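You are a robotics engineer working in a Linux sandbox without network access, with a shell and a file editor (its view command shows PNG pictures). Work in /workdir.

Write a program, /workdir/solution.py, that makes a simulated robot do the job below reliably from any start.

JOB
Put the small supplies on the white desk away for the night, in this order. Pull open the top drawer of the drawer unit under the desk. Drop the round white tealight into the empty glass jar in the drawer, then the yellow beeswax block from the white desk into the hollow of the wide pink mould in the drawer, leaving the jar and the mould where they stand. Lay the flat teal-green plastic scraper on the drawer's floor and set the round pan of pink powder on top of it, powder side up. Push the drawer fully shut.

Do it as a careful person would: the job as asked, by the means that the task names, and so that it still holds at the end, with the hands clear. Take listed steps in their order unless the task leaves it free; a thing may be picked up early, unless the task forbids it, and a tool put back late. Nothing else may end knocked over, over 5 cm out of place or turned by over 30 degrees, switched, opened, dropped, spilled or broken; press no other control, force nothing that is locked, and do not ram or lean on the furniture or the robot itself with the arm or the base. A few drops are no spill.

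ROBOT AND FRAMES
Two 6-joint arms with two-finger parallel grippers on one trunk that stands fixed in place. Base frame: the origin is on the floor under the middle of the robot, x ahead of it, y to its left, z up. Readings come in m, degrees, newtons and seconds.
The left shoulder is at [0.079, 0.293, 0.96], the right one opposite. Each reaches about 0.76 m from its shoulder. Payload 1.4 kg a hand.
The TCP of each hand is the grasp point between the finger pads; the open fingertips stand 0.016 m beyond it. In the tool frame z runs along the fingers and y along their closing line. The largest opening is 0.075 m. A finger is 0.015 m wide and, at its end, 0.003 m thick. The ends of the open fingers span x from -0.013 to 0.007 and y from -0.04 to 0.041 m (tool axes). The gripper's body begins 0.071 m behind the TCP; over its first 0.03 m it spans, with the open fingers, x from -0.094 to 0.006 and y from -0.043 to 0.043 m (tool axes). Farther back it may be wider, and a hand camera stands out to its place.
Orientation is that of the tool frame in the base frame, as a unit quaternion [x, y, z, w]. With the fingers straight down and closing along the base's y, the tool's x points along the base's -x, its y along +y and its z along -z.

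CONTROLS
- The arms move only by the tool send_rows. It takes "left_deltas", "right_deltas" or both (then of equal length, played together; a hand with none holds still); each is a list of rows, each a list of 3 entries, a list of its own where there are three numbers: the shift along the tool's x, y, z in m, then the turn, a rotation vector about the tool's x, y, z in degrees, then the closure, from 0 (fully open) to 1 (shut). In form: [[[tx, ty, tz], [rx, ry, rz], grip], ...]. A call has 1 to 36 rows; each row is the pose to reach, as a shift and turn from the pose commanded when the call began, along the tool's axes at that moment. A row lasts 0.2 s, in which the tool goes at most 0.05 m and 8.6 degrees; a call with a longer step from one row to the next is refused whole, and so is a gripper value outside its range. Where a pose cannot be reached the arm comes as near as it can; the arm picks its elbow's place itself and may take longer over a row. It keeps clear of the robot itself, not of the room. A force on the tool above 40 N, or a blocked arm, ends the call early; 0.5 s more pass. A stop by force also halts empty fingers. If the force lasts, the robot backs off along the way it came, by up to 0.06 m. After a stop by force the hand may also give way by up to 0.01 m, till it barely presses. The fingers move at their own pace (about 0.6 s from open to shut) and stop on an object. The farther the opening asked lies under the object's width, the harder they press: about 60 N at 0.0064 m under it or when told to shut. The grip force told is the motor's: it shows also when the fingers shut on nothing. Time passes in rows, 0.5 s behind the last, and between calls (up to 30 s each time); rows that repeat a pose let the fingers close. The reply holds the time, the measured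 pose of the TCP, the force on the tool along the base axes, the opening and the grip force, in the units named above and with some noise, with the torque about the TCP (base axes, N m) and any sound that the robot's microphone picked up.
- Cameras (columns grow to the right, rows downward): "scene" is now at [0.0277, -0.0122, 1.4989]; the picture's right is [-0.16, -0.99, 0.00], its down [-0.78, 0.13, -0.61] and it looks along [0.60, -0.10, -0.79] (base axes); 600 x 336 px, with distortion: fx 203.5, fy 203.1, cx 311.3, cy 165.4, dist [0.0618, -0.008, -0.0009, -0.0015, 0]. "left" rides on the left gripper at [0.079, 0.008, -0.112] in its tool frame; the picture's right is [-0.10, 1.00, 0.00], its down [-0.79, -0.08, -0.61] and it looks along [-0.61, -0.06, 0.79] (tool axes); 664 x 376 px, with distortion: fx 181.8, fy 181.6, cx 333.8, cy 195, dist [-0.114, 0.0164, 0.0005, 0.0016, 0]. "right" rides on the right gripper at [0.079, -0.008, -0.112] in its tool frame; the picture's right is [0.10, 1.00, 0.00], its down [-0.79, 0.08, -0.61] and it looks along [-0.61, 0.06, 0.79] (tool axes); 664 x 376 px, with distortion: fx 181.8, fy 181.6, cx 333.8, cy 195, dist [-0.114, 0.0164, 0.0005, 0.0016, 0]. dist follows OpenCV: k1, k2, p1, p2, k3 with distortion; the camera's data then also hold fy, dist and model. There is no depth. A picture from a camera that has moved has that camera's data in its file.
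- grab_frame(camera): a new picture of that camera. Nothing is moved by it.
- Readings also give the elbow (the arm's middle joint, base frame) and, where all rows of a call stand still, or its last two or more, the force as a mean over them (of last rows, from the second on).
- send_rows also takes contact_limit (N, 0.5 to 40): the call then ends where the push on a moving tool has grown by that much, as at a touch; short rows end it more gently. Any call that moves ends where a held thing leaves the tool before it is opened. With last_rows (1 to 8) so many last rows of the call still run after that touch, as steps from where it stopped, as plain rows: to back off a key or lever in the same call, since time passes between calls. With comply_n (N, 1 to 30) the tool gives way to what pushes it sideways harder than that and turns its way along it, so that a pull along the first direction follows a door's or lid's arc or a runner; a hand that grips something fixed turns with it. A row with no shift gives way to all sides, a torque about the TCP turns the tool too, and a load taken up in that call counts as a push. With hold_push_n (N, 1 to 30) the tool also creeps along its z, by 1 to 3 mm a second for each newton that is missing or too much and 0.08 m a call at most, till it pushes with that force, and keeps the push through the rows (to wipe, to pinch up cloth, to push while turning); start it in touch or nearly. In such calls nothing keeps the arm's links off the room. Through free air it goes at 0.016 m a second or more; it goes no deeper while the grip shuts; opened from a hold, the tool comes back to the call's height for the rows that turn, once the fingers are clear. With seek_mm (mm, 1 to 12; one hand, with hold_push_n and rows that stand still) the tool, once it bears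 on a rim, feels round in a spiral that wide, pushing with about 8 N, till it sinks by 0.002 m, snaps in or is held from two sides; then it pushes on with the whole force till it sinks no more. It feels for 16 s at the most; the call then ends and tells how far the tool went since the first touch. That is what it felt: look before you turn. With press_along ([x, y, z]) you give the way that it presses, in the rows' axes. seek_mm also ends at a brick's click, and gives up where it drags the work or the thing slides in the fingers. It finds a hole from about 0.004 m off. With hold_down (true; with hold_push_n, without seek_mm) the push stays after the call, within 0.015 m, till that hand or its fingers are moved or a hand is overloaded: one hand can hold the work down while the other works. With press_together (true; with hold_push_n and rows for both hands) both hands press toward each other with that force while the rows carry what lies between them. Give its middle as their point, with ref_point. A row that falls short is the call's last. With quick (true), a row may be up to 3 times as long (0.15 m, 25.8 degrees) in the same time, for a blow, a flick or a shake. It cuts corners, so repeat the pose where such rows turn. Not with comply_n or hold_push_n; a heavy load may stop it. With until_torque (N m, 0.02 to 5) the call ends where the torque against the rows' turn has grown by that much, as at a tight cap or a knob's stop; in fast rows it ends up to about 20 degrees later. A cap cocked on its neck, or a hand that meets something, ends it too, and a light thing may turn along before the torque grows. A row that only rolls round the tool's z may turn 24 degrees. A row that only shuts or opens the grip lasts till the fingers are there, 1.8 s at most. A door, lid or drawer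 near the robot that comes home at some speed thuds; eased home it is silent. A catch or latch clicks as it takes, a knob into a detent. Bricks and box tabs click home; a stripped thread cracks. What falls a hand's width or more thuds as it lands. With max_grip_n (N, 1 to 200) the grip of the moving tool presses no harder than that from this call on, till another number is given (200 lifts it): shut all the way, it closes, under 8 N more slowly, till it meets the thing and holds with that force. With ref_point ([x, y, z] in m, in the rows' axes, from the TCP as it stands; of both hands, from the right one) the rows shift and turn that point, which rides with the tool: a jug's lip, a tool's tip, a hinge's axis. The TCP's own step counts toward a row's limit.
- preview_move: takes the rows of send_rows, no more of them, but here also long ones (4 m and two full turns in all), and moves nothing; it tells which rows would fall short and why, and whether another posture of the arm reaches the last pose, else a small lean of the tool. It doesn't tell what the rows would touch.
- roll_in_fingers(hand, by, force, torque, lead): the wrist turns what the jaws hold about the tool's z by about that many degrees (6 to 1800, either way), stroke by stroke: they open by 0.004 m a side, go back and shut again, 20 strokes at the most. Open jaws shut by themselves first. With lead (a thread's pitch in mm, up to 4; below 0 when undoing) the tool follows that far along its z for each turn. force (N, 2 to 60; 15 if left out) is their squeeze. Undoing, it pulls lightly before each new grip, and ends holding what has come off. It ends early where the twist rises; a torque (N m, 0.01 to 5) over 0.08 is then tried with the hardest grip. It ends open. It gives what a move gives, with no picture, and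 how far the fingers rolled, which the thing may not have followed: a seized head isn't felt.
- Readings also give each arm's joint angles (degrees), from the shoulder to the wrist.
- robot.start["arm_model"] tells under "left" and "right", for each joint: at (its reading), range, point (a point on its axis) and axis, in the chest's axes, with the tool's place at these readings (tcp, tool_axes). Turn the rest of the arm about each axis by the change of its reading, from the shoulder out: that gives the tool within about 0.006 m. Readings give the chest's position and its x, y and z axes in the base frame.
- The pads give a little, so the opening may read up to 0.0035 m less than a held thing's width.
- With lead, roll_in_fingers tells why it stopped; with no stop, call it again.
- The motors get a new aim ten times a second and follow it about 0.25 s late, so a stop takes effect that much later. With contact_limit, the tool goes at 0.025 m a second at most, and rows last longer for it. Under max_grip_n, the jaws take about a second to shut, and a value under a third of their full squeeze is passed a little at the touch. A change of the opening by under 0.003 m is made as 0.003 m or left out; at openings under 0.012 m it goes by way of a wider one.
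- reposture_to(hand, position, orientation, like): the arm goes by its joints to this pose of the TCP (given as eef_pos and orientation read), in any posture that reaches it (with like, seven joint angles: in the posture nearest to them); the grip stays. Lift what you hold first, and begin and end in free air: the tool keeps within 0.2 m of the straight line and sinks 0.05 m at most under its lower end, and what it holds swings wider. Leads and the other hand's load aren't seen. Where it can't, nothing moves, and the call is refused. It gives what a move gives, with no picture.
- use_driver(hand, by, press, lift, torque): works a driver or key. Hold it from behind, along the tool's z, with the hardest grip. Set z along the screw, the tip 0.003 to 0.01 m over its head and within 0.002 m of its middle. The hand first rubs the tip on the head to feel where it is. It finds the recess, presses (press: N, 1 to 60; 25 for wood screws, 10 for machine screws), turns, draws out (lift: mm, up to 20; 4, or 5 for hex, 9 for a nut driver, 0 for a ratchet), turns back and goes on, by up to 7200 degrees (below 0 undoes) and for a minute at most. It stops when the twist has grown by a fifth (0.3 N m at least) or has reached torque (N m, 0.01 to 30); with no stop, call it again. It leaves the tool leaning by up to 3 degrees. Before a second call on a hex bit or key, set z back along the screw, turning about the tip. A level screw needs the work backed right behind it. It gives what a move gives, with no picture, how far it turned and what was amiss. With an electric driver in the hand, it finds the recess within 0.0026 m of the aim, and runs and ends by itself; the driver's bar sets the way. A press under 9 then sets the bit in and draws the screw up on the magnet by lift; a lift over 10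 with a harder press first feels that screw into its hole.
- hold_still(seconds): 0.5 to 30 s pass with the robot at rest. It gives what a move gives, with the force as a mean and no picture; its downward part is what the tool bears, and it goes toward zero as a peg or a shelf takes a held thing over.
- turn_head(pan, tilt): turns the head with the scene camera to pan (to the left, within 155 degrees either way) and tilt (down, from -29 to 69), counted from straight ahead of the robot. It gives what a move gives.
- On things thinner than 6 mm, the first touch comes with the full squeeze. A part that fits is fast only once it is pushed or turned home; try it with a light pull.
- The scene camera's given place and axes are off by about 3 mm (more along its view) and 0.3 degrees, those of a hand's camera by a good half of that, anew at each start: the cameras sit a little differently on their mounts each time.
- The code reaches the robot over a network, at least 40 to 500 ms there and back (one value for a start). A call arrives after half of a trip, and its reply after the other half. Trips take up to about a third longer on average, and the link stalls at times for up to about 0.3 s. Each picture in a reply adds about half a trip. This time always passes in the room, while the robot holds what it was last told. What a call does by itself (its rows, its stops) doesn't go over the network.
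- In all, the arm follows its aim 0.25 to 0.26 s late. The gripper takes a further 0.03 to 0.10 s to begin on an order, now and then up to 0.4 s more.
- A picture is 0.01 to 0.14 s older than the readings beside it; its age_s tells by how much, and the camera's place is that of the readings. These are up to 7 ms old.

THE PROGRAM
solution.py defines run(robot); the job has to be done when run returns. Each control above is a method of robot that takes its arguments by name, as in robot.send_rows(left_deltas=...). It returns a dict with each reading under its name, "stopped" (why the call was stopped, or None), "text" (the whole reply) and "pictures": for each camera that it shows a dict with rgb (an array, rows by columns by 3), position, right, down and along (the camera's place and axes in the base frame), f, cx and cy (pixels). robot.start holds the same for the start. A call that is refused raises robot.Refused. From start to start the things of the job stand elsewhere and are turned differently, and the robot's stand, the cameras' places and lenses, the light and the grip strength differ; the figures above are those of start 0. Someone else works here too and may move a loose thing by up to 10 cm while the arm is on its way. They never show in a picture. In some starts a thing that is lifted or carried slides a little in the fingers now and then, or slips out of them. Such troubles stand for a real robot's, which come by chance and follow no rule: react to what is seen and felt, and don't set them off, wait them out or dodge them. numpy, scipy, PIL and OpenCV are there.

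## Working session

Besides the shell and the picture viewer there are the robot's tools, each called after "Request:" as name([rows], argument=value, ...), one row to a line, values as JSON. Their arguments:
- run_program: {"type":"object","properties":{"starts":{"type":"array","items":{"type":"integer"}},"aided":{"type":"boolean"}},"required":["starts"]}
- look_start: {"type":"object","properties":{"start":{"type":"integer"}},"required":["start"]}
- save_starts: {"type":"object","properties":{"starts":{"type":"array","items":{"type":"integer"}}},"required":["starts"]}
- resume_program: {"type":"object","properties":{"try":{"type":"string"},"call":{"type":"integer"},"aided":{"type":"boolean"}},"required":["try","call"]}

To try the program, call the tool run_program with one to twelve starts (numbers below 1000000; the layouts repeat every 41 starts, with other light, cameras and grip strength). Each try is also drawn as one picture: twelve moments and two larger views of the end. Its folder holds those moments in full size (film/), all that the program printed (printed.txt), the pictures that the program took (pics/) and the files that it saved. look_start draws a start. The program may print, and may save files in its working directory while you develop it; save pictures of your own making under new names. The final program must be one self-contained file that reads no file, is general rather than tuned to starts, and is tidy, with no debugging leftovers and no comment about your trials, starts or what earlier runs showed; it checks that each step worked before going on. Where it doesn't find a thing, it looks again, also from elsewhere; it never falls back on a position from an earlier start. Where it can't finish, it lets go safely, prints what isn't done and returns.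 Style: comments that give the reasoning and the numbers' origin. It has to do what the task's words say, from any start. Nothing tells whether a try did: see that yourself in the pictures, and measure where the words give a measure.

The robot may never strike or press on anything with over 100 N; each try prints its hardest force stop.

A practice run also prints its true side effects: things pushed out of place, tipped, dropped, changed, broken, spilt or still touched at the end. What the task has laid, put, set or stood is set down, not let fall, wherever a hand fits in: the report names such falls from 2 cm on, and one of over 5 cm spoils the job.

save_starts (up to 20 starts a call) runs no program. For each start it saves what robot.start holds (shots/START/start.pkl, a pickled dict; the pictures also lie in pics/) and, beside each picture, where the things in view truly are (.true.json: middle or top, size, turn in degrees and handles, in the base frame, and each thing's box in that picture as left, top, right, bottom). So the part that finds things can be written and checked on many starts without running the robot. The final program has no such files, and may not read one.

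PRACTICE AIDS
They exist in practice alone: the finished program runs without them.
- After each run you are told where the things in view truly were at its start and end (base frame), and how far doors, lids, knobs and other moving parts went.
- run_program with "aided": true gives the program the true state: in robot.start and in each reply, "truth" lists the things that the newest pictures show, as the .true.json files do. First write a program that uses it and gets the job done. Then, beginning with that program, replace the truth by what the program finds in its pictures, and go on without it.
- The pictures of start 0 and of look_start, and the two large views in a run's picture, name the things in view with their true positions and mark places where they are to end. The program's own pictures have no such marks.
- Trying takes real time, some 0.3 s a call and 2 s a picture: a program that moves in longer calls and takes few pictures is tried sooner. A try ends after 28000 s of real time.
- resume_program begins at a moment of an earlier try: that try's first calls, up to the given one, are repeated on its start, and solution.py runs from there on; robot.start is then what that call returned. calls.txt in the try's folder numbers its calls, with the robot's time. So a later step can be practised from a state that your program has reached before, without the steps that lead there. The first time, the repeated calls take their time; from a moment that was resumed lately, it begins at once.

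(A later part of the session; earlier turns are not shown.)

```bash
cd /workdir && cat src/p1_kin.py src/p2_world.py
```

```text
from contextlib import suppress

import cv2
import numpy as np
from scipy.ndimage import gaussian_filter, gaussian_filter1d, map_coordinates
from scipy.spatial.transform import Rotation

UP = np.array([0.0, 0.0, 1.0])
rad = np.radians


class Trouble(Exception):
    """A step that cannot be finished; the text says why."""


class NoWay(Trouble):
    """An arm cannot get to where it was to go."""


class Slipped(Exception):
    """What a hand carried is no longer in it."""


# ---------------------------------------------------------------- kinematics
# Link lengths are those of robot.start["arm_model"], brought to its zero posture. Joints are
# signed so that both arms share one model: azimuth, shoulder, elbow, wrist pitch, yaw and roll.
SIDE = {"left": 1.0, "right": -1.0}
UPPER, FORE, FORE_RISE, WRIST = 0.264, 0.245, 0.06, 0.074
WRIST_TO_TCP = np.array([0.044, 0.0, 0.1663])          # tool axes
LINK_TO_TOOL = np.array([[0, 0, 1.0], [0, 1, 0], [-1, 0, 0]])
# The joints' ranges less 3 degrees; the elbow stays 8 degrees short of straight (13.8).
Q_LOW = rad([-140, -60, 22, -85, -80, -115])
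Q_HIGH = rad([140, 115, 168, 85, 80, 115])


def turn(axis, angle):
    """Rotation matrices about x (0), y (1) or z (2), for any array of angles."""
    c, s = np.cos(angle), np.sin(angle)
    i, j = (axis + 1) % 3, (axis + 2) % 3
    m = np.zeros(np.shape(angle) + (3, 3))
    m[..., axis, axis] = 1
    m[..., i, i] = m[..., j, j] = c
    m[..., j, i], m[..., i, j] = s, -s
    return m


def unit(v):
    return v / np.maximum(np.linalg.norm(v, axis=-1, keepdims=True), 1e-12)


def wrap(angle, period=2 * np.pi):
    return (angle + period / 2) % period - period / 2


def apply(rot, v):
    return (rot @ np.asarray(v, float)[..., None])[..., 0]


def combos(*axes):
    """All combinations of the given values, as flat arrays."""
    return [g.ravel() for g in np.meshgrid(*axes, indexing="ij")]


def mount(hand):
    return np.array([0.06, 0.3 * SIDE[hand], 0.96])


def tool_axes(azimuth, pitch, yaw, roll):
    return turn(2, azimuth) @ turn(1, pitch) @ turn(2, yaw) @ turn(0, roll) @ LINK_TO_TOOL


def tool_angles(q):
    """The four angles that make up the tool's orientation."""
    return np.stack([q[..., 0], q[..., 1:4].sum(-1) - np.pi / 2, q[..., 4], q[..., 5]], -1)


def forward(hand, q):
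    """TCP, tool axes and points along the links (shoulder, elbow, the forearm's root, wrist
    pitch joint, wrist centre, wrist yaw motor)."""
    base = turn(2, q[..., 0])
    upper = base @ turn(1, q[..., 1])
    fore = upper @ turn(1, q[..., 2] - np.pi / 2)
    link = fore @ turn(1, q[..., 3])
    shoulder = mount(hand) + 0.02 * base[..., 0]
    elbow = shoulder + UPPER * upper[..., 2]
    root = elbow + FORE_RISE * fore[..., 2]
    pitch = root + FORE * fore[..., 0]
    wrist = pitch + WRIST * link[..., 0]
    rot = link @ turn(2, q[..., 4]) @ turn(0, q[..., 5]) @ LINK_TO_TOOL
    points = np.stack([shoulder, elbow, root, pitch, wrist, wrist + 0.052 * link[..., 2]], -2)
    return wrist + rot @ WRIST_TO_TCP, rot, points


def inverse(hand, pos, rot):
    """Joint angles, elbow up. Beyond the reach the elbow reads straight, which is out of range."""
    wrist = pos - rot @ WRIST_TO_TCP - mount(hand)
    azimuth = np.arctan2(wrist[..., 1], wrist[..., 0])
    m = turn(2, -azimuth) @ rot @ LINK_TO_TOOL.T
    pitch, roll = np.arctan2(-m[..., 2, 0], m[..., 0, 0]), np.arctan2(-m[..., 1, 2], m[..., 1, 1])
    yaw = np.arcsin(np.clip(m[..., 1, 0], -1, 1))
    r = np.hypot(wrist[..., 0], wrist[..., 1]) - 0.02 - WRIST * np.cos(pitch)
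    z = wrist[..., 2] + WRIST * np.sin(pitch)
    fore = np.hypot(FORE, FORE_RISE)
    bend = np.arccos(np.clip((r * r + z * z - UPPER ** 2 - fore ** 2) / (2 * UPPER * fore), -1, 1))
    shoulder = np.arctan2(r, z) - np.arctan2(fore * np.sin(bend), UPPER + fore * np.cos(bend))
    elbow = bend + np.arctan2(FORE_RISE, FORE)
    return np.stack([azimuth, shoulder, elbow, pitch - shoulder - elbow + np.pi / 2, yaw, roll], -1)


def slack(q):
    """How far the tightest joint is from its end; negative when out of range."""
    return np.minimum(q - Q_LOW, Q_HIGH - q).min(-1)


def wobble(q):
    """A cost for a stretched arm. The motors' aim scatters by half a millimetre, which a nearly
    straight elbow turns into degrees, and the joints' friction into a centimetre at the tool."""
    return np.where(q[..., 2] > rad(32), 0.2 / np.sin(np.clip(q[..., 2] - rad(13.8), 0.1, np.pi / 2)), np.inf)


def pointing(yaw, tilt):
    """Tool axes with a level closing line. The camera is on the side opposite to the heading
    `yaw`; a positive tilt swings the fingers toward that heading and lowers the camera."""
    return turn(2, yaw) @ turn(1, -np.asarray(tilt)) @ np.diag([-1.0, 1.0, -1.0])


def heading_of(rot):
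    return np.arctan2(-rot[0, 1], rot[1, 1])


def tilt_of(rot):
    return np.arctan2(-rot[2, 0], -rot[2, 2])


# ------------------------------------------------------------------ the room
# The furniture was measured in calibrated pictures. Its place and heading are found anew at
# every start. The desk frame has its origin on the floor under the shut top handle, with `a`
# the way the drawer opens, `u` along the desk's edge (toward its free end) and z up.
DESK_TOP, DESK_EDGE, DESK_END, DESK_START = 0.75, -0.002, 0.236, -0.98
CLEAR_DEPTH = 0.34                  # the strip in front of the cord, where the supplies lie
TRAVEL = 0.535                      # of the drawer
BAR_Z, BAR_WIDTH = 0.57, 0.012      # the handle
PANEL_FACE, PANEL_BACK, PANEL_FOOT, PANEL_TOP, PANEL_HALF = -0.04, -0.058, 0.504, 0.637, 0.2
FLOOR_Z, WALL_TOP, INNER_HALF, INNER_FRONT, INNER_BACK = 0.537, 0.608, 0.16, -0.068, -0.614
# Length, width, height and corner radius of the loose things.
SIZE = {"tealight": (0.038, 0.038, 0.017, 0.019), "block": (0.045, 0.03, 0.016, 0.002),
        "scraper": (0.075, 0.05, 0.007, 0.005), "pan": (0.05, 0.05, 0.012, 0.025),
        "jar": (0.063, 0.063, 0.068, 0.0315), "mould": (0.11, 0.11, 0.035, 0.015)}
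SUPPLIES, VESSELS = ("tealight", "block", "scraper", "pan"), ("jar", "mould")
BYSTANDERS = {"roller": DESK_TOP, "pegs": FLOOR_Z}      # a red tape roller and wooden pegs, and what they lie on
# Two layers, over the desk and in the drawer, hold the loose things wherever someone has moved them.
LAYERS = ("desk_layer", "drawer_layer")

# The hand as spheres (x, y, z, radius in tool axes), from pictures of it. A finger is a triangular
# plate that thickens from 3 mm at the tip to 24 mm at the root; its y counts from the pad.
TIP = 0.016
FINGER = np.array([[0.004, 0.002, 0.014, 0.002], [-0.004, 0.002, 0.014, 0.002],
                   [0.002, 0.005, -0.004, 0.005], [-0.017, 0.005, -0.004, 0.005],
                   [-0.001, 0.008, -0.026, 0.008], [-0.034, 0.008, -0.026, 0.008],
                   [-0.004, 0.012, -0.05, 0.012], [-0.045, 0.012, -0.05, 0.012],
                   [-0.083, 0.012, -0.062, 0.012]])
BODY = np.array([[x, y, -0.074, 0.014] for x in (-0.082, -0.044, -0.006) for y in (-0.032, 0, 0.032)]
                + [[-0.044, 0, z, 0.034] for z in (-0.105, -0.135, -0.17)]
                + [[-0.085, 0, -0.1, 0.016], [0.01, 0, -0.122, 0.012], [0.045, 0, -0.122, 0.012]])
CAMERA_BALL = np.array([0.086, 0.008, -0.121, 0.018])
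SIGHT = np.array([-0.26, 0.0, 0.966])   # a line of sight that passes well clear of the fingertips
TIPS = 8                            # the first spheres of a hand are those of its fingertips
# The arm as spheres: between which two points of forward(), how far along, and the radius.
LINKS = np.array([[5, 5, 0, 0.043], [3, 4, 0.5, 0.04], [3, 3, 0, 0.045], [2, 3, 0.8, 0.038],
                  [2, 3, 0.6, 0.038], [2, 3, 0.4, 0.038], [2, 3, 0.2, 0.04], [2, 2, 0, 0.045],
                  [1, 1, 0, 0.05], [0, 1, 0.75, 0.04]])


def rounded(length, width, corner, z, shift=0.0):
    """Points round a level rectangle with round corners; a circle if they are as large as can be."""
    angles = rad(np.arange(0, 360, 10) + 5)
    c, s = np.cos(angles), np.sin(angles)
    return np.stack([shift + np.sign(c) * (length / 2 - corner) + corner * c,
                     np.sign(s) * (width / 2 - corner) + corner * s, np.full(len(c), z)], 1)


def circle(radius, z):
    return rounded(2 * radius, 2 * radius, radius, z)


class Thing:
    """A loose thing: the middle of its foot (base frame) and the heading of its long side."""

    def __init__(self, name, pos, yaw=0.0, size=None):
        self.name, self.pos, self.yaw = name, np.array(pos, float), float(yaw)
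        self.length, self.width, self.height, self.corner = size or SIZE[name]
        self.round = self.width == 2 * self.corner

    def outline(self, margin=0.0):
        """Points round its foot and its top, widened by a margin."""
        rings = [rounded(self.length + 2 * margin, self.width + 2 * margin, self.corner + margin, z)[1::3]
                 for z in (0.0, self.height)]
        return self.pos + np.vstack(rings) @ turn(2, self.yaw).T

    def solid(self):
        return (*self.pos[:2], self.yaw, self.length / 2, self.width / 2, self.corner,
                self.pos[2], self.pos[2] + self.height)


def distance(points, solid):
    """Signed distance to an upright prism (x, y, yaw, half length, half width, corner radius,
    bottom, top)."""
    x, y, yaw, half_l, half_w, corner, low, high = solid
    dx, dy, c, s = points[..., 0] - x, points[..., 1] - y, np.cos(yaw), np.sin(yaw)
    a = np.abs(c * dx + s * dy) - (half_l - corner)
    b = np.abs(c * dy - s * dx) - (half_w - corner)
    flat = np.sqrt(np.maximum(a, 0) ** 2 + np.maximum(b, 0) ** 2) + np.minimum(np.maximum(a, b), 0) - corner
    tall = np.maximum(low - points[..., 2], points[..., 2] - high)
    return np.sqrt(np.maximum(flat, 0) ** 2 + np.maximum(tall, 0) ** 2) + np.minimum(np.maximum(flat, tall), 0)


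class World:
    """What is known of the room."""

    def __init__(self):
        self.origin, self.heading = None, 0.0
        self.opening = 0.0
        self.things = {}

    @property
    def axes(self):
        return turn(2, self.heading)

    def point(self, a, u, z):
        return self.origin + np.stack(np.broadcast_arrays(a, u, z), -1) @ self.axes.T

    def local(self, points):
        return (points - self.origin) @ self.axes

    def box(self, a0, a1, u0, u1, z0, z1):
        x, y, _ = self.point((a0 + a1) / 2, (u0 + u1) / 2, 0.0)
        return x, y, self.heading, (a1 - a0) / 2, (u1 - u0) / 2, 0.0, z0, z1

    def in_drawer(self, pos):
        return pos[2] < PANEL_TOP

    def above(self, pos, rise=None):
        """The hand's way to and from a pose: its point `rise` higher, or else its end, which is 50 mm
        higher and has the fingertips and what they hold clear of the drawer's layer. From the back of
        the drawer it slants out from under the desk."""
        whole = np.maximum(0.05, WALL_TOP + TIP + 0.015 - pos[..., 2:])
        outward = np.clip(0.6 * (0.1 - self.local(pos)[..., :1]), 0, 0.045) * (pos[..., 2:] < 0.7)
        return pos + (whole if rise is None else rise) * (UP + outward / whole * self.axes[:, 0])

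    def overhang(self, points):
        """How far points are from being well over the desk or the open drawer."""
        flat = points * [1, 1, 0]
        return np.maximum(0, np.minimum(
            distance(flat, self.box(-CLEAR_DEPTH, -0.04, DESK_START, DESK_END - 0.04, -1, 1)),
            distance(flat, self.box(-0.1, self.opening + INNER_FRONT - 0.04, -0.11, 0.11, -1, 1))))

    def slide_to(self, opening):
        """Note the drawer's new opening; what stands in it rides along."""
        for thing in self.things.values():
            if self.in_drawer(thing.pos):
                thing.pos = thing.pos + (opening - self.opening) * self.axes[:, 0]
        self.opening = opening

    def solids(self, skip=()):
        """The obstacles by name: the furniture, the loose things and the robot's own stand, which is
        as large as preview_move shows it to be."""
        found = {"platform": (0, 0, 0, 0.16, 0.43, 0, 0.789, 0.9), "column": (0, 0, 0, 0.08, 0.11, 0.02, 0, 1.6)}
        found.update({hand + "_foot": (*mount(hand)[:2], 0, 0.06, 0.06, 0.06, 0.9, 1.0) for hand in SIDE})
        if self.origin is not None:
            s = self.opening
            found.update(
                desk=self.box(-1.0, DESK_EDGE, -1.6, DESK_END, 0.725, DESK_TOP),
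                desk_layer=self.box(-CLEAR_DEPTH, DESK_EDGE, -0.6, DESK_END, DESK_TOP, DESK_TOP + 0.018),
                cord=self.box(-0.39, -CLEAR_DEPTH, -0.5, 0.2, DESK_TOP, 0.76),
                clutter=self.box(-1.0, -0.385, -1.6, DESK_END, DESK_TOP, 0.875),
                shelf=self.box(-1.0, -0.68, -1.6, 0.0, DESK_TOP, 1.25),
                side_desk=self.box(-0.33, 1.2, -1.6, DESK_START, 0.0, 0.9),
                unit=self.box(-0.7, PANEL_FACE, -0.205, DESK_END, 0.0, 0.65),
                low_handle=self.box(PANEL_FACE, 0.006, -0.085, 0.085, 0.39, 0.42),
                panel=self.box(s + PANEL_BACK, s + PANEL_FACE, -PANEL_HALF, PANEL_HALF, PANEL_FOOT, PANEL_TOP),
                handle=self.box(s + PANEL_FACE, s + 0.006, -0.085, 0.085, BAR_Z - 0.006, BAR_Z + 0.006))
            if s > 0.02:
                found.update(
                    floor=self.box(PANEL_FACE, s + PANEL_FACE, -0.175, 0.175, 0.51, FLOOR_Z),
                    drawer_layer=self.box(PANEL_FACE, s + INNER_FRONT, -INNER_HALF, INNER_HALF, FLOOR_Z, WALL_TOP),
                    front_wall=self.box(s + INNER_FRONT, s + PANEL_BACK, -0.175, 0.175, 0.51, WALL_TOP),
                    near_wall=self.box(PANEL_FACE, s + PANEL_FACE, -0.175, -INNER_HALF, 0.51, WALL_TOP),
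                    far_wall=self.box(PANEL_FACE, s + PANEL_FACE, INNER_HALF, 0.175, 0.51, WALL_TOP))
        found.update({name: thing.solid() for name, thing in self.things.items()})
        return {name: solid for name, solid in found.items() if name not in skip}
```

```bash
cd /workdir && cat src/p3_arm.py
```

```text
# -------------------------------------------------------------------- an arm
# A joint comes to rest this far short of its command, against the way it last moved (friction).
DEAD_BAND = rad([0.22, 0.85, 0.3, 0.3, 0.35, 0.3])
LEVER = np.array([0.45, 0.45, 0.35, 0.25, 0.18, 0.1])      # m of travel for a radian of each joint
STIFFNESS = np.array([80, 80, 80, 20, 10, 10.0])           # N m a radian, from how the tool gives under a push
FULL_OPEN = 0.075
# How the offsets of the tool's four angles are shared among the joints, as fitted to hand pictures of
# known places: the pitch is mostly the wrist's.
SHARES = np.array([[1, 0, 0, 0, 0, 0], [0, 0, 0.15, 0.85, 0, 0], [0, 0, 0, 0, 1, 0], [0, 0, 0, 0, 0, 1]])


class Load:
    """A thing between the fingers: where and how it was taken, and where its middle and its outline
    are in the tool's axes."""

    def __init__(self, thing, arm):
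        pos, rot = arm.pose()
        self.thing, self.tilt, self.heading = thing, tilt_of(rot), heading_of(rot)
        middle = thing.pos + thing.height / 2 * UP
        self.middle = (middle - pos) @ rot * [1, 0, 1]      # the fingers have centred it
        self.shape = (thing.outline() - middle) @ rot


class Arm:
    """One arm. Postures `q` are joint readings; poses are where the tool truly is."""

    def __init__(self, robot, hand, world):
        self.robot, self.hand, self.world = robot, hand, world
        self.other = None
        # The true tool axes differ from the read ones by an offset in each of tool_angles(). These
        # explain the TCP's error but for a shift of some mm. Both are learnt from the hand's pictures.
        self.offset, self.offset_cov = np.zeros(4), np.eye(4) * rad(2.0) ** 2
        self.shift = np.zeros(3)
        self.band = np.stack([-DEAD_BAND, DEAD_BAND])
        self.grip = 0.0
        self.load = None
        self.barred = []                    # postures that it could not get to or past, to be shunned from then on
        self.note(robot.start)
        self.command = None                 # the posture last commanded, while that is known

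    def note(self, reply):
        self.pos = np.array(reply[self.hand + "_eef_pos"], float)
        self.q = inverse(self.hand, self.pos, Rotation.from_quat(reply[self.hand + "_orientation"]).as_matrix())
        self.width, self.force = reply[self.hand + "_width"], np.array(reply[self.hand + "_force"])
        self.joints, self.heard = list(reply[self.hand + "_joint angles"]), str(reply.get("heard"))

    def errors(self):
        """What has to be added to the joint readings, and then to the TCP. The readings' TCP is
        right where the hand points down 0.41 m ahead of the arm's mount, a little over the desk."""
        bias = self.offset @ SHARES
        right = inverse(self.hand, mount(self.hand) + [0.41, 0, -0.18], pointing(0.0, 0.0))
        return bias, self.shift + forward(self.hand, right)[0] - forward(self.hand, right + bias)[0]

    def pose(self, q=None):
        bias, shift = self.errors()
        pos, rot, _ = forward(self.hand, (self.q if q is None else q) + bias)
        return pos + shift, rot

    def solve(self, pos, rot):
        bias, shift = self.errors()
        return inverse(self.hand, pos - shift, rot) - bias

    # ---- clearance
    def spheres(self, q, width=None):
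        """Centres and radii: fingertips, the rest of the hand, what it holds, and the arm. With
        `width`, those of an empty hand that is open so far."""
        pad = [0, (self.width if width is None else width) / 2, 0, 0]
        fingers = np.stack([FINGER + pad, (FINGER + pad) * [1, -1, 1, 1]], 1).reshape(-1, 4)
        balls = np.vstack([fingers, BODY, CAMERA_BALL * [1, SIDE[self.hand], 1, 1]])
        if self.load and width is None:
            balls = np.vstack([balls, np.pad(self.load.middle + self.load.shape, ((0, 0), (0, 1)))])
        (pos, rot), points = self.pose(q), forward(self.hand, q)[2]
        on_hand = pos[..., None, :] + balls[:, :3] @ np.swapaxes(rot, -1, -2)
        first, second, share = LINKS[:, 0].astype(int), LINKS[:, 1].astype(int), LINKS[:, 2:3]
        on_arm = points[..., first, :] * (1 - share) + points[..., second, :] * share
        return np.concatenate([on_hand, on_arm], -2), np.r_[balls[:, 3], LINKS[:, 3]]

    def clearance(self, q, width=None, skip=(), touch=()):
        """The least gap to anything but the other arm, for each posture; -1 where a joint is out of range.
        Solids in `skip` do not count, those in `touch` only for what lies behind the fingertips."""
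        q = np.asarray(q)
        gaps = np.full(q.shape[:-1], -1.0)
        valid = slack(q) > 0
        if not valid.any():
            return gaps
        centres, radii = self.spheres(q[valid], width)
        centres = centres.astype(np.float32)
        least = np.full(len(centres), 1.0)
        for name, solid in self.world.solids(skip).items():
            gap = distance(centres, np.float32(solid)) - radii
            if name in ("platform", self.hand + "_foot"):
                gap[:, -1] = 1.0            # the upper arm is mounted on it
            least = np.minimum(least, gap[:, TIPS if name in touch else 0:].min(1))
        # The camera on its rod can fold back against its own arm.
        camera = centres[:, 2 * len(FINGER) + len(BODY), None]
        gap = np.linalg.norm(camera - centres[:, -len(LINKS) + 1:], axis=-1) - radii[-len(LINKS) + 1:]
        for barred in self.barred:
            least = np.minimum(least, np.abs((q[valid] - barred) * LEVER).sum(1) / 4 - 0.015)
        gaps[valid] = np.minimum(least, gap.min(1) - CAMERA_BALL[3] - 0.025)
        return gaps

    def gap_to_other(self, q):
        """The gap to the other arm's hand and links, beyond 40 mm."""
        centres, radii = self.spheres(q)
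        theirs, their_radii = (values[-len(LINKS) - 8::2] for values in self.other.spheres(self.other.q))
        return (np.linalg.norm(centres[:, ::2, None] - theirs, axis=-1) - radii[::2, None] - their_radii).min((1, 2)) - 0.04

    def can_reach(self, pos, rot, skip, touch):
        """Whether a planned pose is still good after a correction; a little less room will do."""
        q = self.solve(pos, rot)
        gap = self.clearance(np.clip(q, Q_LOW + 1e-3, Q_HIGH - 1e-3), self.width, skip, touch)
        return slack(q) > -rad(2) and gap > -0.003

    # ---- moving
    def take(self, reply):
        """Note a reply. False if the robot stopped or fell short."""
        self.note(reply)
        self.other.note(reply)
        if "would meet" in reply["text"]:
            self.barred.append(self.q)
        if self.load and (self.width < 0.005 or "left the tool" in (reply["stopped"] or "")):
            self.load = None
            self.anchor()
            raise Slipped
        return not (reply["stopped"] or "out of reach" in reply["text"])

    def anchor(self):
        """Rows count from the robot's own last command, which is not told. At the start, and after a
        halt has reset it, set it outright to where the arm is."""
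        self.command = self.q.copy()
        pos, rot, _ = forward(self.hand, self.q)
        with suppress(self.robot.Refused):
            self.take(self.robot.reposture_to(hand=self.hand, position=pos.tolist(), like=self.joints,
                                              orientation=Rotation.from_matrix(rot).as_quat().tolist()))

    def come_to_rest(self):
        for _ in range(4):
            before = self.pos
            self.take(self.robot.hold_still(seconds=0.5))
            if np.linalg.norm(self.pos - before) < 0.001:
                return

    def send(self, commands, **limits):
        """Play commanded postures as rows, with more put between any two that are too far apart for
        one. False if the robot stopped or fell short."""
        spaced = [self.command]
        for q in commands:
            (pos0, pos1), (rot0, rot1), _ = forward(self.hand, np.stack([spaced[-1], q]))
            size = max(np.linalg.norm(pos1 - pos0) / 0.044, Rotation.from_matrix(rot0.T @ rot1).magnitude() / rad(7.6))
            spaced.extend(np.linspace(spaced[-1], q, int(size) + 2)[1:])
        for start in range(0, len(spaced) - 1, 36):
            part = np.array(spaced[start:start + 37])
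            pos, rot, _ = forward(self.hand, part)
            turns = Rotation.from_matrix(rot[0].T @ rot[1:]).as_rotvec(degrees=True)
            rows = [[shift.tolist(), spin.tolist(), self.grip] for shift, spin in zip((pos[1:] - pos[0]) @ rot[0], turns)]
            self.command = part[-1]
            if not self.take(self.robot.send_rows(**{self.hand + "_deltas": rows}, **limits)):
                self.anchor()
                return False
        return True

    def follow(self, path, speed=0.15, free=True, press=0.0):
        """Go through the postures of `path` at `speed` (m/s), easing in and out. Each joint is
        commanded ahead by its dead band; in `free` air the band is measured anew afterwards.
        The fingertips bear down with `press` (N)."""
        path = np.vstack([self.q, path])
        pos, rot, _ = forward(self.hand, path)
        spin = Rotation.from_matrix(np.swapaxes(rot[:-1], 1, 2) @ rot[1:]).magnitude()
        # Turning counts as 0.33 m a radian, which keeps a row under the robot's 8.6 degrees.
        steps = np.max([np.linalg.norm(np.diff(pos, axis=0), axis=1), 0.33 * spin,
                        0.25 * np.abs(np.diff(path, axis=0)).max(1)], axis=0)
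        along = np.r_[0, np.cumsum(steps + 1e-9)]
        count = int(np.ceil(along[-1] / (0.2 * speed))) + 1
        pace = np.minimum(1, 0.4 * np.minimum(np.arange(count + 1) + 1, np.arange(count, -1, -1) + 1))
        pace = np.r_[pace[:-1], pace[-2:-1], pace[-1:]] if count > 3 else pace
        marks = np.cumsum(pace) / pace.sum() * along[-1]
        wanted = np.stack([np.interp(marks, along, joint) for joint in path.T], 1)
        lead, commands = self.command - self.q, []
        for step, q in zip(np.diff(np.vstack([self.q, wanted]), axis=0), wanted):
            lead = np.clip(lead + 10 * step, *self.band)
            commands.append(q + lead)
        before, commands = self.q, commands + press * self.give(wanted)[0]
        done = self.send(commands)
        if done and free and self.q[2] > rad(55):
            lag = self.command - self.q
            last = path[-1] - np.array([np.interp(along[-1] - 0.015, along, joint) for joint in path.T])
            moved = (np.abs(last) > rad(0.2)) & (last * (self.q - before) > rad(0.2) * np.abs(last))
            self.band[0] += 0.5 * (moved & (last < 0)) * (np.clip(lag, -2 * DEAD_BAND, 0) - self.band[0])
            self.band[1] += 0.5 * (moved & (last > 0)) * (np.clip(lag, 0, 2 * DEAD_BAND) - self.band[1])
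        return done

    def give(self, q):
        """The change of command that makes the fingertips press straight down with 1 N, and how far
        that would take them in free air."""
        pos, rot, _ = forward(self.hand, q[..., None, :] + 1e-5 * np.eye(7, 6))
        height = pos[..., 2] + TIP * rot[..., 2, 2]
        lever = (height[..., :6] - height[..., 6:]) / 1e-5
        return -lever / STIFFNESS, (lever ** 2 / STIFFNESS).sum(-1)

    def line(self, pos, rot=None):
        """Postures along the straight way from here to a pose."""
        pos0, rot0 = self.pose()
        rot = rot0 if rot is None else rot
        spin = Rotation.from_matrix(rot0.T @ rot).as_rotvec()
        count = int(max(np.linalg.norm(pos - pos0) / 0.01, np.linalg.norm(spin) / 0.05)) + 2
        share = np.linspace(0, 1, count)[1:, None]
        return self.solve(pos0 + share * (pos - pos0), rot0 @ Rotation.from_rotvec(share * spin).as_matrix())

    def move(self, pos, rot=None, speed=0.08, free=True, press=0.0):
        """Go straight to a pose, as far as the joints allow."""
        path = self.line(pos, rot)
        return self.follow(np.clip(path, Q_LOW - rad(2), Q_HIGH + rad(2)), speed, free, press)

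    def nudge(self, shift):
        """Move the command on by `shift`, slowly, wherever the arm itself has got to."""
        pos, rot, _ = forward(self.hand, self.command)
        rows = inverse(self.hand, pos + np.linspace(0, 1, 4)[1:, None] * shift, np.stack([rot] * 3))
        return self.send(np.clip(rows, Q_LOW - rad(2), Q_HIGH + rad(2)))

    def settle(self, pos, within=0.0015):
        """Work off the last millimetres to a place. The shoulder sticks and then jumps, so it is left
        where it is; the other joints make up for it, at the cost of a degree of tilt at the most."""
        used = np.array([1, 0, 1, 1, 1, 0])
        for _ in range(7):
            here = self.pose()[0]
            error = np.clip(pos - here, -0.006, 0.006)
            if np.linalg.norm(error) < within:
                return
            jacobian = (self.pose(self.q + 1e-5 * np.eye(6))[0] - here).T / 1e-5 * used
            step = 0.8 * jacobian.T @ np.linalg.solve(jacobian @ jacobian.T + 0.05 ** 2 * np.eye(3), error)
            way, lead = np.sign(step) * (np.abs(step * LEVER) > 0.0003), used * (self.command - self.q)
            lead = np.where(way == 0, lead, way * np.clip(way * lead, 0.6 * DEAD_BAND, 4 * DEAD_BAND))
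            if not self.send([np.clip(self.q + step + lead, Q_LOW - rad(2), Q_HIGH + rad(2))] * 2):
                return

    def bear_down(self, most):
        """Sink in steps of 7 mm, by `most` at the most, until something bears the hand. Friction hides
        the force of so light a touch, but the readings falling behind tell of it. The joints first
        take up their dead band, and the last step is taken back, to ease the push."""
        start, change = self.pose()[0][2], self.give(self.q)[0]
        self.send([self.q + 0.8 * DEAD_BAND * np.clip(change / (0.1 * np.abs(change).max()), -1, 1)] * 2)
        for _ in range(int(most / 0.007) + 3):
            before, (change, sink) = self.pose()[0][2], self.give(self.q)
            self.send(self.command + np.linspace(0, 0.007 / sink, 3)[1:, None] * change)
            if before - self.pose()[0][2] < 0.002:
                self.send([self.command - 0.006 / sink * change])
                return
            if start - self.pose()[0][2] > most:
                return

    def fingers(self, opening, force=None):
        """Open to a width, or with `force` shut on whatever lies between the pads."""
        self.grip = 1.0 if force else float(np.clip(1 - opening / FULL_OPEN, 0, 1))
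        self.send([self.command] * (7 if force else 3), **({"max_grip_n": force} if force else {}))


# -------------------------------------------------------------- finding a way
def find_way(start, goal, postures, gap_at, low, high, rng):
    """A clear way between two points of some space, by two random trees that grow together.
    `postures` maps points to joint angles and `gap_at` postures to their spare clearance."""
    def steps(a, b):
        qa, qb = postures(np.stack([a, b]))
        return np.linspace(a, b, int(max(np.abs((qb - qa) * LEVER).sum(), 0.2 * np.abs(b - a).max()) / 0.015) + 2)

    def reach(a, b):
        """The last clear point on the way from a to b, and whether that is b."""
        points = steps(a, b)
        q = postures(points)
        bad = gap_at(q) < 0
        bad[1:] |= np.abs(np.diff(q, axis=0)).max(1) > 0.35
        bad[0] = False
        return (points[max(bad.argmax() - 2, 0)], False) if bad.any() else (b, True)

    trees = [[(start, None)], [(goal, None)]]
    way = [start, goal] if reach(start, goal)[1] else None
    for count in range(500):
        if way:
            break
        grown, other = trees[count % 2], trees[1 - count % 2]
        spread = rng.choice([0.08, 0.16, 0.3]) * (high - low)
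        aim = np.clip(start + rng.random() * (goal - start) + rng.normal(size=len(start)) * spread, low, high)
        ends = []
        for tree in (grown, other):
            near = min(tree, key=lambda node: np.abs((node[0] - aim) / (high - low)).sum())
            aim, met = reach(near[0], aim)
            tree.append((aim, near))
            ends.append(tree[-1])
        if met:
            halves = [[], []]
            for half, node in zip(halves, ends[::-1] if count % 2 else ends):
                while node:
                    half.append(node[0])
                    node = node[1]
            way = halves[0][::-1] + halves[1][1:]
    if way is None:
        return None
    for _ in range(40 if len(way) > 2 else 0):      # take short cuts
        i, j = np.sort(rng.integers(0, len(way) - 1, 2))
        a, b = (way[k] + rng.random() * (way[k + 1] - way[k]) for k in (i, j))
        if i < j and reach(a, b)[1]:
            way = way[:i + 1] + [a, b] + way[j + 1:]
    return postures(np.vstack([steps(a, b)[1:] for a, b in zip(way, way[1:])]))
```

```bash
cd /workdir && cat src/p7_plan.py
```

```text
# ------------------------------------------------------- picking and placing
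# A thing is taken with a level closing line and set down with the hand at the same tilt, so that
# it stays level. Far places need a tilted hand, near ones an upright one. The two things that are
# dropped may lean so much, as they right themselves.
TILTS = rad(np.arange(-25, 66, 5))
HEADINGS = rad(np.arange(0, 360, 15))
LEAN = {"tealight": rad(10), "block": rad(25), "scraper": 0.0, "pan": 0.0}
# How high above a thing's foot the fingertips take it. The tealight and the block are held by
# their upper part, so that they hang into the jar and the mould.
TIP_HEIGHT = {"tealight": 0.005, "block": 0.003, "scraper": 0.0, "pan": 0.0}
TARGET = {"tealight": "jar", "block": "mould", "pan": "scraper"}
SUPPORTS = ("desk", "floor", "cord", "scraper")      # what the fingertips may touch at a grasp


def grasp(thing, foot, heading, tilt):
    """TCP and tool axes that hold `thing` with its foot at `foot`. The pads of a tilted hand end in a
    corner, so it reaches up to 5 mm past the middle, or a round thing would be squeezed out."""
    rot, low = pointing(heading, tilt), TIP_HEIGHT[thing.name]
    middle = (low + thing.height) / 2
    beyond = (middle - low - 0.0065 * np.abs(np.sin(tilt))) / np.cos(tilt)     # a tip is 13 mm wide
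    return foot + middle * UP + (beyond - TIP)[..., None] * rot[..., 2] + 0.007 * rot[..., 2] * [1, 1, 0], rot


def grasp_headings(thing):
    """The headings at which the jaws meet two opposite sides, and the width between these."""
    if thing.round:
        return HEADINGS, np.full(len(HEADINGS), thing.width)
    quarters = np.arange(4) if thing.length < FULL_OPEN - 0.02 else np.array([0, 2])
    return thing.yaw + quarters * np.pi / 2, np.where(quarters % 2, thing.length, thing.width)


def pose_costs(arm, pos, rot, width, skip, touch):
    """For hand poses that are come to from above: a cost that grows as the hand nears other things
    or a joint its end; infinite where it cannot go."""
    way = [arm.solve(point, rot) for point in (pos, arm.world.above(pos, 0.025), arm.world.above(pos))]
    spare = np.min([slack(q) for q in way + [arm.solve(pos - 0.012 * UP, rot)]], axis=0)
    shaky = np.max([wobble(q) for q in way], axis=0)
    cost, valid = np.full(spare.shape, np.inf), (spare > 0) & np.isfinite(shaky)
    gap = np.min([arm.clearance(q[valid], width, skip + LAYERS, touch) for q in way], axis=0)
    cost[valid] = np.where(gap > 0.002, 0.006 / np.clip(gap, 0.002, 0.025) + 0.02 / (np.minimum(spare[valid], 0.3) + 0.03), np.inf)
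    return cost + shaky


def hold_costs(arm, thing, feet, headings, width, skip=(), touch=SUPPORTS):
    """pose_costs for holding `thing` at each of `feet`, as [tilt, foot, heading], and more where the
    drawer's wall or the mould would hide that place from the hand's camera."""
    tilt, foot, heading = np.meshgrid(TILTS, np.arange(len(feet)), headings, indexing="ij")
    pos, rot = grasp(thing, feet[foot], heading, tilt)
    eye, ahead = arm.world.above(pos, 0.06) + apply(rot, CAMERA_BALL[:3] * [1, 0, 1]), turn(2, heading)[..., 0]
    hidden = sum(screened(arm.world, eye, feet[foot] + 0.007 * UP - near * ahead, () if "mould" in skip else ("mould",))
                 for near in (0.0, 0.02, 0.04))
    return pose_costs(arm, pos, rot, width, (thing.name,) + skip, touch) + 0.4 * (tilt - 0.2) ** 2 + 0.4 * hidden


def pick_costs(arm, thing):
    """As [tilt, heading], with the headings of grasp_headings()."""
    headings, widths = grasp_headings(thing)
    costs = [hold_costs(arm, thing, thing.pos[None], headings, jaw)[:, 0] + extra
             for jaw, extra in ((FULL_OPEN, 0.0), (widths.max() + 0.014, 0.3))]
    return np.minimum(*costs) + 20 * (widths - widths.min())


def room_at(world, thing, spots):
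    """The gap that `thing`, however it is turned, would leave to the other things at each of some spots."""
    gaps = [distance(spots + 0.003 * UP, other.solid()) for other in world.things.values() if other.name != thing.name]
    return np.min(gaps + [np.ones(spots.shape[:-1])], axis=0) - np.hypot(thing.length, thing.width) / 2


def free_spots(world, thing, a, u, z):
    """Of a grid of places, those with 25 mm of room for `thing`, or else with nearly the most there is."""
    spots = world.point(*combos(a, u), z)
    room = room_at(world, thing, spots)
    return spots[room > np.clip(room.max() - 0.015, 0.005, 0.025)]


def home(world, thing):
    """Where the foot of `thing` may be when it is let go, and what the hand may meet there (solids
    to skip, and to touch)."""
    if thing.name == "scraper":
        a = np.arange(0.06, world.opening + INNER_FRONT - 0.07, 0.03)
        return free_spots(world, thing, a, np.arange(-0.09, 0.091, 0.03), FLOOR_Z), (), SUPPORTS
    target = world.things[TARGET[thing.name]]
    if thing.name == "tealight":        # the fingers stay over the rim: opened inside the jar, they would wedge in it
        return target.pos[None] + (target.height - TIP_HEIGHT["tealight"] + 0.003) * UP, (), ("jar",)
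    if thing.name == "block":           # likewise, with the tips level with the rim; it drops by 17 mm
        return target.pos[None] + (target.height - TIP_HEIGHT["block"]) * UP, ("mould",), ()
    return target.pos[None] + target.height * UP, (), SUPPORTS


class Move:
    """One pick and place: the arm, its tilt and heading at the grasp, and the foot, tilt and heading
    at which it lets go. The move is `final` if that is the thing's home."""

    def __init__(self, arm, thing, tilt, heading, foot, end_tilt, end_heading, final):
        self.arm, self.thing, self.tilt, self.heading = arm, thing, tilt, heading
        self.foot, self.end_tilt, self.end_heading, self.final = foot, end_tilt, end_heading, final


def lowest(costs):
    return np.unravel_index(costs.argmin(), costs.shape)


def plan_move(arms, world, thing, staged, begun=None):
    """The move that takes `thing` home; where no one grasp suits both ends, a move to a place on
    the desk from which another does. Once it has been `staged` so, any way home will do. The grasp of
    a move that has `begun` is kept. None if the thing cannot be taken where it lies."""
    headings = grasp_headings(thing)[0]
    if begun:
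        headings = np.array([begun.heading])
        picks = np.where(np.outer([arm is begun.arm for arm in arms], TILTS == begun.tilt), 0, np.inf)[..., None]
    else:
        picks = np.array([pick_costs(arm, thing) for arm in arms])              # arm, tilt, heading
    if not np.isfinite(picks).any():
        return None
    feet, skip, touch = home(world, thing)
    ends = np.array([hold_costs(arm, thing, feet, HEADINGS, thing.width + 0.014, skip, touch) for arm in arms])
    if not np.isfinite(ends).any():                                             # arm, tilt, foot, heading
        raise NoWay("no hand reaches the place for the " + thing.name)
    if thing.name == "scraper":         # the pan has to come to the same place, best in one move
        ends += 2.0 / (1 + np.isfinite(ends).any(3).sum((0, 1)))[:, None]
        if "pan" in world.things:
            pan = np.array([pick_costs(arm, world.things["pan"]).min(1) for arm in arms])
            ends += 0.5 * np.minimum((pan[..., None] + ends.min(3)).min((0, 1)), 5)[:, None]
    lean = np.abs(TILTS[:, None] - TILTS)
    onward = ends.min((2, 3))[:, None] + np.where(lean < LEAN[thing.name] + 1e-6, 3 * lean, np.inf)   # arm, both tilts
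    direct = picks.min(2) + onward.min(2)
    if direct.min() < (np.inf if staged or begun else ends.min() + picks.min() + 1.8):
        k, t = lowest(direct)
        foot, end = lowest(ends[k, onward[k, t].argmin()])
        return Move(arms[k], thing, TILTS[t], headings[picks[k, t].argmin()],
                    feet[foot], TILTS[onward[k, t].argmin()], HEADINGS[end], True)
    spots = free_spots(world, thing, np.arange(-0.27, -0.06, 0.05), np.arange(-0.45, 0.18, 0.05), DESK_TOP)
    table = np.array([hold_costs(arm, thing, spots, HEADINGS, FULL_OPEN) for arm in arms])
    first = table + picks.min(2)[..., None, None] + np.linalg.norm(spots - thing.pos, axis=1)[:, None]
    second = 3 * (table + onward.min(2)[..., None, None]).min((0, 1))           # spot, heading
    # The second grasp may come from any side that the thing's shape allows. A long thing will not
    # lie exactly as planned, so the neighbouring headings have to do as well.
    if thing.round:
        second = second.min(1, keepdims=True)
    else:
        second = np.minimum(second, np.roll(second, len(HEADINGS) // 2, 1))
        second = second + 0.3 * np.minimum(np.maximum(np.roll(second, 1, 1), np.roll(second, -1, 1)), 18)
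    across = np.abs(np.sin(headings[picks.argmin(2)] - thing.yaw)) > 0.5
    total = first + np.where(across[..., None, None], np.roll(second, len(HEADINGS) // 4, 1), second)
    if not np.isfinite(total).any():
        return plan_move(arms, world, thing, True) if np.isfinite(direct.min()) else None
    k, t, spot, end = lowest(total)
    return Move(arms[k], thing, TILTS[t], headings[picks[k, t].argmin()], spots[spot], TILTS[t], HEADINGS[end], False)


def plan_drag(arms, world, thing, failed):
    """For a thing that no level grasp reaches: the arm, the pose in which its shut fingers press on
    the thing's top, and the straight shift that brings the thing to where it can be taken. Slants
    of the hand that have `failed` (as the vertical in tool axes) are shunned."""
    angle, far = combos(rad(np.arange(0, 360, 20)), [0.05, 0.09, 0.13, 0.17, 0.21, 0.25])
    shifts = far[:, None] * np.stack([np.cos(angle), np.sin(angle), 0 * angle], 1)
    ways = thing.pos + np.linspace(0, 1, 12)[:, None, None] * shifts + 0.003 * UP
    others = world.solids((thing.name, "desk", "floor") + LAYERS).values()
    room = np.min([distance(ways, solid) for solid in others], axis=0) - np.hypot(thing.length, thing.width) / 2
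    # The way keeps clear of everything, or at least comes no nearer, and it stays on the same level.
    clear = (room >= np.minimum(0.008, room[0] - 0.001)).all(0) & within(world, ways[-1], regions(world)[thing.pos[2]], 0.04)
    shifts, far = shifts[clear], far[clear]
    # The thing may turn a little as it slides, so it should be easy to take at those headings too.
    headings = grasp_headings(thing)[0]
    gain = 4 * np.min([np.linalg.norm(thing.pos + shifts - mount(arm.hand), axis=1) for arm in arms], axis=0) + 3 * far
    for twist in rad([-15, 0, 15]) if len(shifts) else ():
        costs = [hold_costs(arm, thing, thing.pos + shifts, headings + twist, FULL_OPEN) for arm in arms]
        gain += np.minimum(np.min(costs, axis=(0, 1, 3)), 3)
    best = (np.inf, None)
    for shift in shifts[np.argsort(gain)[:12]]:
        for arm in arms:
            toward = unit((thing.pos - mount(arm.hand)) * [1, 1, 0])
            # The fingers are best set behind the middle: the thing cannot tip, and they have room to slide.
            spots = thing.pos + np.stack([-thing.width / 5 * unit(shift), np.zeros(3), -0.008 * toward])
            yaw, tilt, roll, spot = combos(np.arctan2(toward[1], toward[0]) + rad([-30, -15, 0, 15, 30]),
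                                           rad(np.arange(0, 71, 5)), rad(np.arange(-90, 91, 15)), np.arange(3))
            rot = pointing(yaw, tilt) @ turn(2, roll)
            edge, side, end = np.abs(rot[:, 2]).T
            pos = spots[spot] + (thing.height + 0.0065 * edge + 0.003 * side)[:, None] * UP - TIP * rot[..., 2]
            # Fingers take a thing along under their ends or their outer sides; on the corner between they slide off.
            slick = 2.0 * ((end < 0.75) & (side < 1.45 * end)) + sum(3.0 * (rot[:, 2] @ up > 0.97) for up in failed)
            cost = slick + 0.5 * tilt ** 2 + 0.1 * roll ** 2 + 0.2 * spot + np.max(
                [pose_costs(arm, pos + share * shift, rot, 0.0, (thing.name,), SUPPORTS) for share in (0, 0.33, 0.67, 1)], axis=0)
            if cost.min() < best[0]:
                best = (cost.min(), (arm, pos[cost.argmin()], rot[cost.argmin()], shift))
        if best[0] < 3:
            break
    if best[1] is None:
        raise NoWay("the %s is out of reach" % thing.name)
    return best[1]
```

```bash
cd /workdir && sed -n 1,260p src/p8_job.py
```

```text
# --------------------------------------------------------------------- the job
GRIP_FORCE, HANDLE_FORCE, DRAG_FORCE = 25, 40, 4        # N
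# Places in the desk frame (a, u) from over which a hand sees all of the desk's strip and of the open drawer.
TOUR = {DESK_TOP: ((-0.17, -0.1), (-0.17, 0.12), (-0.17, -0.35), (-0.28, 0.0), (-0.06, 0.0)),
        FLOOR_Z: ((0.15, 0.0), (0.35, 0.0), (0.25, 0.1), (0.25, -0.1), (0.06, 0.08), (0.06, -0.08))}


class Job:
    def __init__(self, robot):
        self.robot, self.world, self.rng = robot, World(), np.random.default_rng(0)
        self.arms = [Arm(robot, hand, self.world) for hand in SIDE]
        self.arms[0].other, self.arms[1].other = self.arms[::-1]
        self.sought = list(VESSELS + SUPPLIES)      # what is looked for in each picture
        # Things whose place is in doubt, each with where it should be looked for first.
        self.missing = dict.fromkeys(self.sought)
        self.drags = []                 # where each drag began, and how the hand slanted

    # ---- moving about
    def park(self, *arms):
        for arm in arms or self.arms:
            if np.abs(arm.q - parked(arm.hand)).max() > 0.1:
                travel(arm, parked(arm.hand), self.rng)
                arm.shift = arm.shift / 2           # about half of it went with the posture

    def go(self, arm, q):
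        """Take an empty hand to a posture, with the other arm out of the way. False if there is no way."""
        self.park(arm.other)
        try:
            travel(arm, q, self.rng)
        except NoWay:
            return False
        return True

    # ---- looking
    def head_view(self, target):
        self.park()
        sight = target - np.array(self.robot.start["pictures"]["scene"]["position"])
        pan, tilt = np.degrees([np.arctan2(sight[1], sight[0]), np.arctan2(-sight[2], np.hypot(*sight[:2]))])
        self.robot.turn_head(pan=float(np.clip(pan, -100, 100)), tilt=float(np.clip(tilt, 0, 68)))
        view = View(self.robot.grab_frame(camera="scene")["pictures"]["scene"])
        view.hide_robot(self.arms)
        return view

    def hand_view(self, arm):
        arm.come_to_rest()
        return hand_view(arm, self.robot.grab_frame(camera=arm.hand)["pictures"][arm.hand])

    def levels(self, name):
        """What a thing may rest on."""
        if name in VESSELS:
            return [FLOOR_Z]
        return [DESK_TOP, FLOOR_Z] if name in self.missing else [self.world.things[name].pos[2]]

    def look(self, arm=None, target=None, ignore=()):
        """Look with a hand, or with the head at `target`, and note all that is seen. Gives the Sight,
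        with the names of these things in `seen`."""
        world, view = self.world, self.hand_view(arm) if arm else self.head_view(target)
        if arm and arm.load:
            pos, rot = arm.pose()
            view.hide_hull(pos + (arm.load.middle + arm.load.shape) @ rot.T, grow=8)
            ignore = (arm.load.thing.name,)
        sight = Sight(view, world)
        levels = {name: self.levels(name) for name in self.sought if name not in ignore}
        things, rise = sight.survey(levels, 0.01 if arm else 0.0005)
        sight.seen = set(things)
        if arm:
            things = self.align(arm, view, things, rise)
        world.things.update(things)
        for name, level in BYSTANDERS.items():
            thing = level in regions(world) and sight.bystander(name, level)
            if thing:
                world.things[name] = thing
        self.missing = {name: place for name, place in self.missing.items() if name not in things}
        self.robot.say("look", sight.seen, rise)
        return sight

    def align(self, arm, view, things, rise):
        """Where things seem to be up to 20 mm off their known places, it is the arm that is off its
        readings. Correct for that, and give those things that this view tells something new of."""
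        ranges = {name: np.linalg.norm(thing.pos - view.pos) for name, thing in things.items()}
        gaps = {name: (self.world.things[name].pos - thing.pos) * [1, 1, 0] for name, thing in things.items()
                if name in self.world.things and name not in self.missing}
        weights = {name: (0.2 / ranges[name]) ** 2 for name, gap in gaps.items() if np.linalg.norm(gap) < 0.02}
        shift = sum(weight * gaps[name] for name, weight in weights.items()) / (sum(weights.values()) + 0.25) + rise * UP
        shift = np.clip(arm.shift + shift, -0.022, 0.022) - arm.shift
        arm.shift, view.pos = arm.shift + shift, view.pos + shift
        for thing in things.values():
            thing.pos[:2] += shift[:2]
        return {name: thing for name, thing in things.items() if name not in weights or ranges[name] < 0.28}

    def look_from(self, target, ranges=(0.24, 0.2, 0.3, 0.36, 0.45), ignore=()):
        """Bring a hand's camera to where it sees `target`, and look; None if neither can."""
        arm, q = viewpoint(self.arms, target, ranges)
        if arm:
            arm.fingers(FULL_OPEN)
        return self.look(arm, ignore=ignore) if arm and self.go(arm, q) else None

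    def find_desk(self):
        """Turn the head until something looks like the desk, still does when it is looked at
        squarely, and has some of the job's things on it."""
        world = self.world
        for x, y in ((0.55, 0), (0.5, -0.3), (0.5, 0.3), (0.9, 0), (0.3, -0.5), (0.3, 0.5), (0.9, -0.5), (0.9, 0.5)):
            glimpse = find_desk(self.head_view(np.array([x, y, DESK_TOP])))
            if glimpse is None:
                continue
            target = glimpse[0] + turn(2, glimpse[1]) @ [-0.12, -0.1, DESK_TOP]
            view = self.head_view(target)
            desk = find_desk(view)
            if desk is None or np.linalg.norm(desk[0] - glimpse[0]) > 0.05 or abs(wrap(desk[1] - glimpse[1])) > rad(2):
                continue
            world.origin, world.heading = desk
            fit_desk(view, world)
            self.look(target=target)
            self.robot.say("desk", world.origin, np.degrees(world.heading), list(world.things))
            if len(world.things) >= 2:
                return
            world.origin, world.things, self.missing = None, {}, dict.fromkeys(self.sought)
        raise Trouble("the desk is not in sight")

    def locate(self, name):
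        """If a thing is missing, look for it: where it was last, then with the head, then all over."""
        if name not in self.missing:
            return
        world, levels, near = self.world, self.levels(name), self.missing[name]
        if near is not None:
            self.look_from(near)
            levels.sort(key=lambda level: abs(level - near[2]))
        for ranges in ((0.26, 0.22, 0.32, 0.38, 0.45), (0.17, 0.2, 0.24, 0.3, 0.4)):
            for level in levels:
                if name in self.missing:
                    self.look(target=world.point(*TOUR[level][0], level))
                for place in TOUR[level]:
                    if name in self.missing:
                        self.look_from(world.point(*place, level), ranges)
        if name in self.missing:
            raise Trouble("the %s is nowhere to be seen" % name)

    def home_in(self, arm, name, aim, skip, touch):
        """Look at a thing from near the pose that `aim` makes of it, until two looks agree to 5 mm.
        Gives that pose, or None if the thing has gone or the plan no longer suits."""
        (pos, rot), readings, blind = aim(), [], []
        planned = pos
        for count in range(7):
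            sight, thing = self.look(arm), self.world.things[name]
            if name not in sight.seen:
                blind.append(arm.pose()[0])
                if len(blind) > 2 + len(readings):
                    break
            elif count or sight.in_sight(thing.outline(0.002) + 0.001 * UP).mean() > 0.9:     # else a better view comes
                pos, rot = aim()
                if np.linalg.norm(pos - planned) > 0.03 or not arm.can_reach(pos, rot, skip + LAYERS, touch):
                    return None
                reading = forward(arm.hand, arm.solve(pos, rot))[0]
                if any(np.linalg.norm(reading - earlier) < 0.005 for earlier in readings):
                    return pos, rot
                readings.append(reading)
            arm.move(look_spot(arm, sight.view, thing, pos, rot, blind), rot)
        self.missing[name] = thing.pos
        arm.barred.append(arm.solve(pos, rot))      # if it is still there, come at it in another way
        return None

    # ---- the drawer
    def slide_drawer(self, goal):
        world, out = self.world, self.world.axes[:, 0]
        for _ in range(8):
            self.park()
            arm, pos, rot, stop = plan_slide(self.arms, world, goal)
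            self.robot.say("slide", arm.hand, pos, rot[:, 2], stop)
            arm.fingers(DRAWER_JAW)
            if not self.go(arm, arm.solve(pos - STAND_OFF * rot[:, 2], rot)):
                continue
            error = find_front(self.hand_view(arm), world)
            arm.shift[2] -= error[2]
            aim = pos + error * [1, 1, 0]
            if slack(arm.solve(aim, rot)) < 0:      # now that the arm's errors are better known
                arm.barred.append(arm.solve(pos, rot))
                continue
            arm.move(aim - 0.025 * rot[:, 2], rot)
            arm.settle(aim - 0.025 * rot[:, 2], 0.003)
            arm.move(aim, rot, 0.06, free=False)
            arm.fingers(0, force=HANDLE_FORCE)
            self.robot.say("held", arm.width, error, arm.pose()[0] - aim)
            if abs(arm.width - BAR_WIDTH) < 0.004:
                self.haul(arm, rot, stop, stop == goal)
            arm.fingers(DRAWER_JAW)
            left_at = arm.pose()[0]
            arm.move(left_at - STAND_OFF * rot[:, 2], rot)
            # The bar should have stayed where the fingers left it.
            drift = (find_front(self.hand_view(arm), world) + world.point(world.opening, 0, 0) + 0.002 * rot[:, 2] - left_at) @ out
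            self.robot.say("drift", drift)
            if world.opening == goal and goal == 0 and drift > 0.015:
                world.slide_to(drift)
            if world.opening == goal:
                return
        raise Trouble("the drawer does not go all the way")

    def haul(self, arm, rot, stop, to_end):
        """Take the drawer, held by its bar, to the opening `stop`. Its friction holds the soft arm back
        by up to 25 mm, so toward its end the command is edged on until the hand goes no farther, twice
        in a row or against 20 N (the runners take about 8), or the catch clicks, 1 mm from shut."""
        world = self.world
        first, way, barred = arm.pose()[0], np.sign(stop - world.opening) * world.axes[:, 0], len(arm.barred)
        arm.move(first + (abs(stop - world.opening) - 0.015 * to_end) * way, rot, 0.1, free=False)
        stalls = 0
        for _ in range(14 if to_end else 0):
            before, clicked = arm.pos, stop == 0 and "click" in arm.heard
            went_on = arm.nudge((0.003 if clicked else 0.008) * way) and (arm.pos - before) @ way > 0.003
            stalls = 2 if clicked else 0 if went_on else 2 if -arm.force @ way > 20 else stalls + 1
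            if stalls == 2:
                break
        if abs(arm.width - BAR_WIDTH) > 0.004:
            raise Trouble("the drawer's handle slipped out of the fingers")
        # Under this load the readings run some 8 mm ahead of the hand.
        reached = world.opening + (arm.pose()[0] - first - 0.008 * way) @ world.axes[:, 0]
        at_end = stalls == 2 and abs(reached - stop) < 0.035 and len(arm.barred) == barred
        world.slide_to(stop if at_end else np.clip(reached, 0.013, TRAVEL - 0.013))
        self.robot.say("opening", world.opening, reached, stalls, arm.width)
        arm.move(arm.pose()[0] - 0.003 * way, rot, free=False)      # ease off before letting go

    def open_drawer(self):
        for arm in self.arms:
            arm.anchor()
        self.find_desk()
        for arm in self.arms:           # a first picture tells how far each hand is off its readings
            self.hand_view(arm)
        self.slide_drawer(TRAVEL)
        self.look(target=self.world.point(0.2, 0.0, FLOOR_Z))
        # The robot's stand and the desk hide part of the drawer from the head.
        for place in TOUR[FLOOR_Z][:2]:
            self.look_from(self.world.point(*place, FLOOR_Z), (0.3, 0.26, 0.36, 0.45))
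        for name in VESSELS:
            self.locate(name)

    def shut_drawer(self):
        self.slide_drawer(0.0)
        self.park()

    # ---- moving things
    def put(self, name):
        """Bring a thing home, in as many moves as it takes."""
        staged, doubts = False, 0
        for _ in range(20):
            for needed in (TARGET.get(name), name):
                self.locate(needed)
            thing = self.world.things[name]
            try:
                move = plan_move(self.arms, self.world, thing, staged)
                if move is None:
                    self.drag(thing)
                    continue
            except NoWay:
                doubts += 1
                if doubts > 2:
                    raise
                self.start_afresh(name)
                continue
            self.robot.say("move", name, move.arm.hand, np.degrees([move.tilt, move.end_tilt, move.heading, move.end_heading]), move.foot, move.final)
            try:
                move = self.pick(move) and self.deliver(move)
                staged = staged or bool(move)
```

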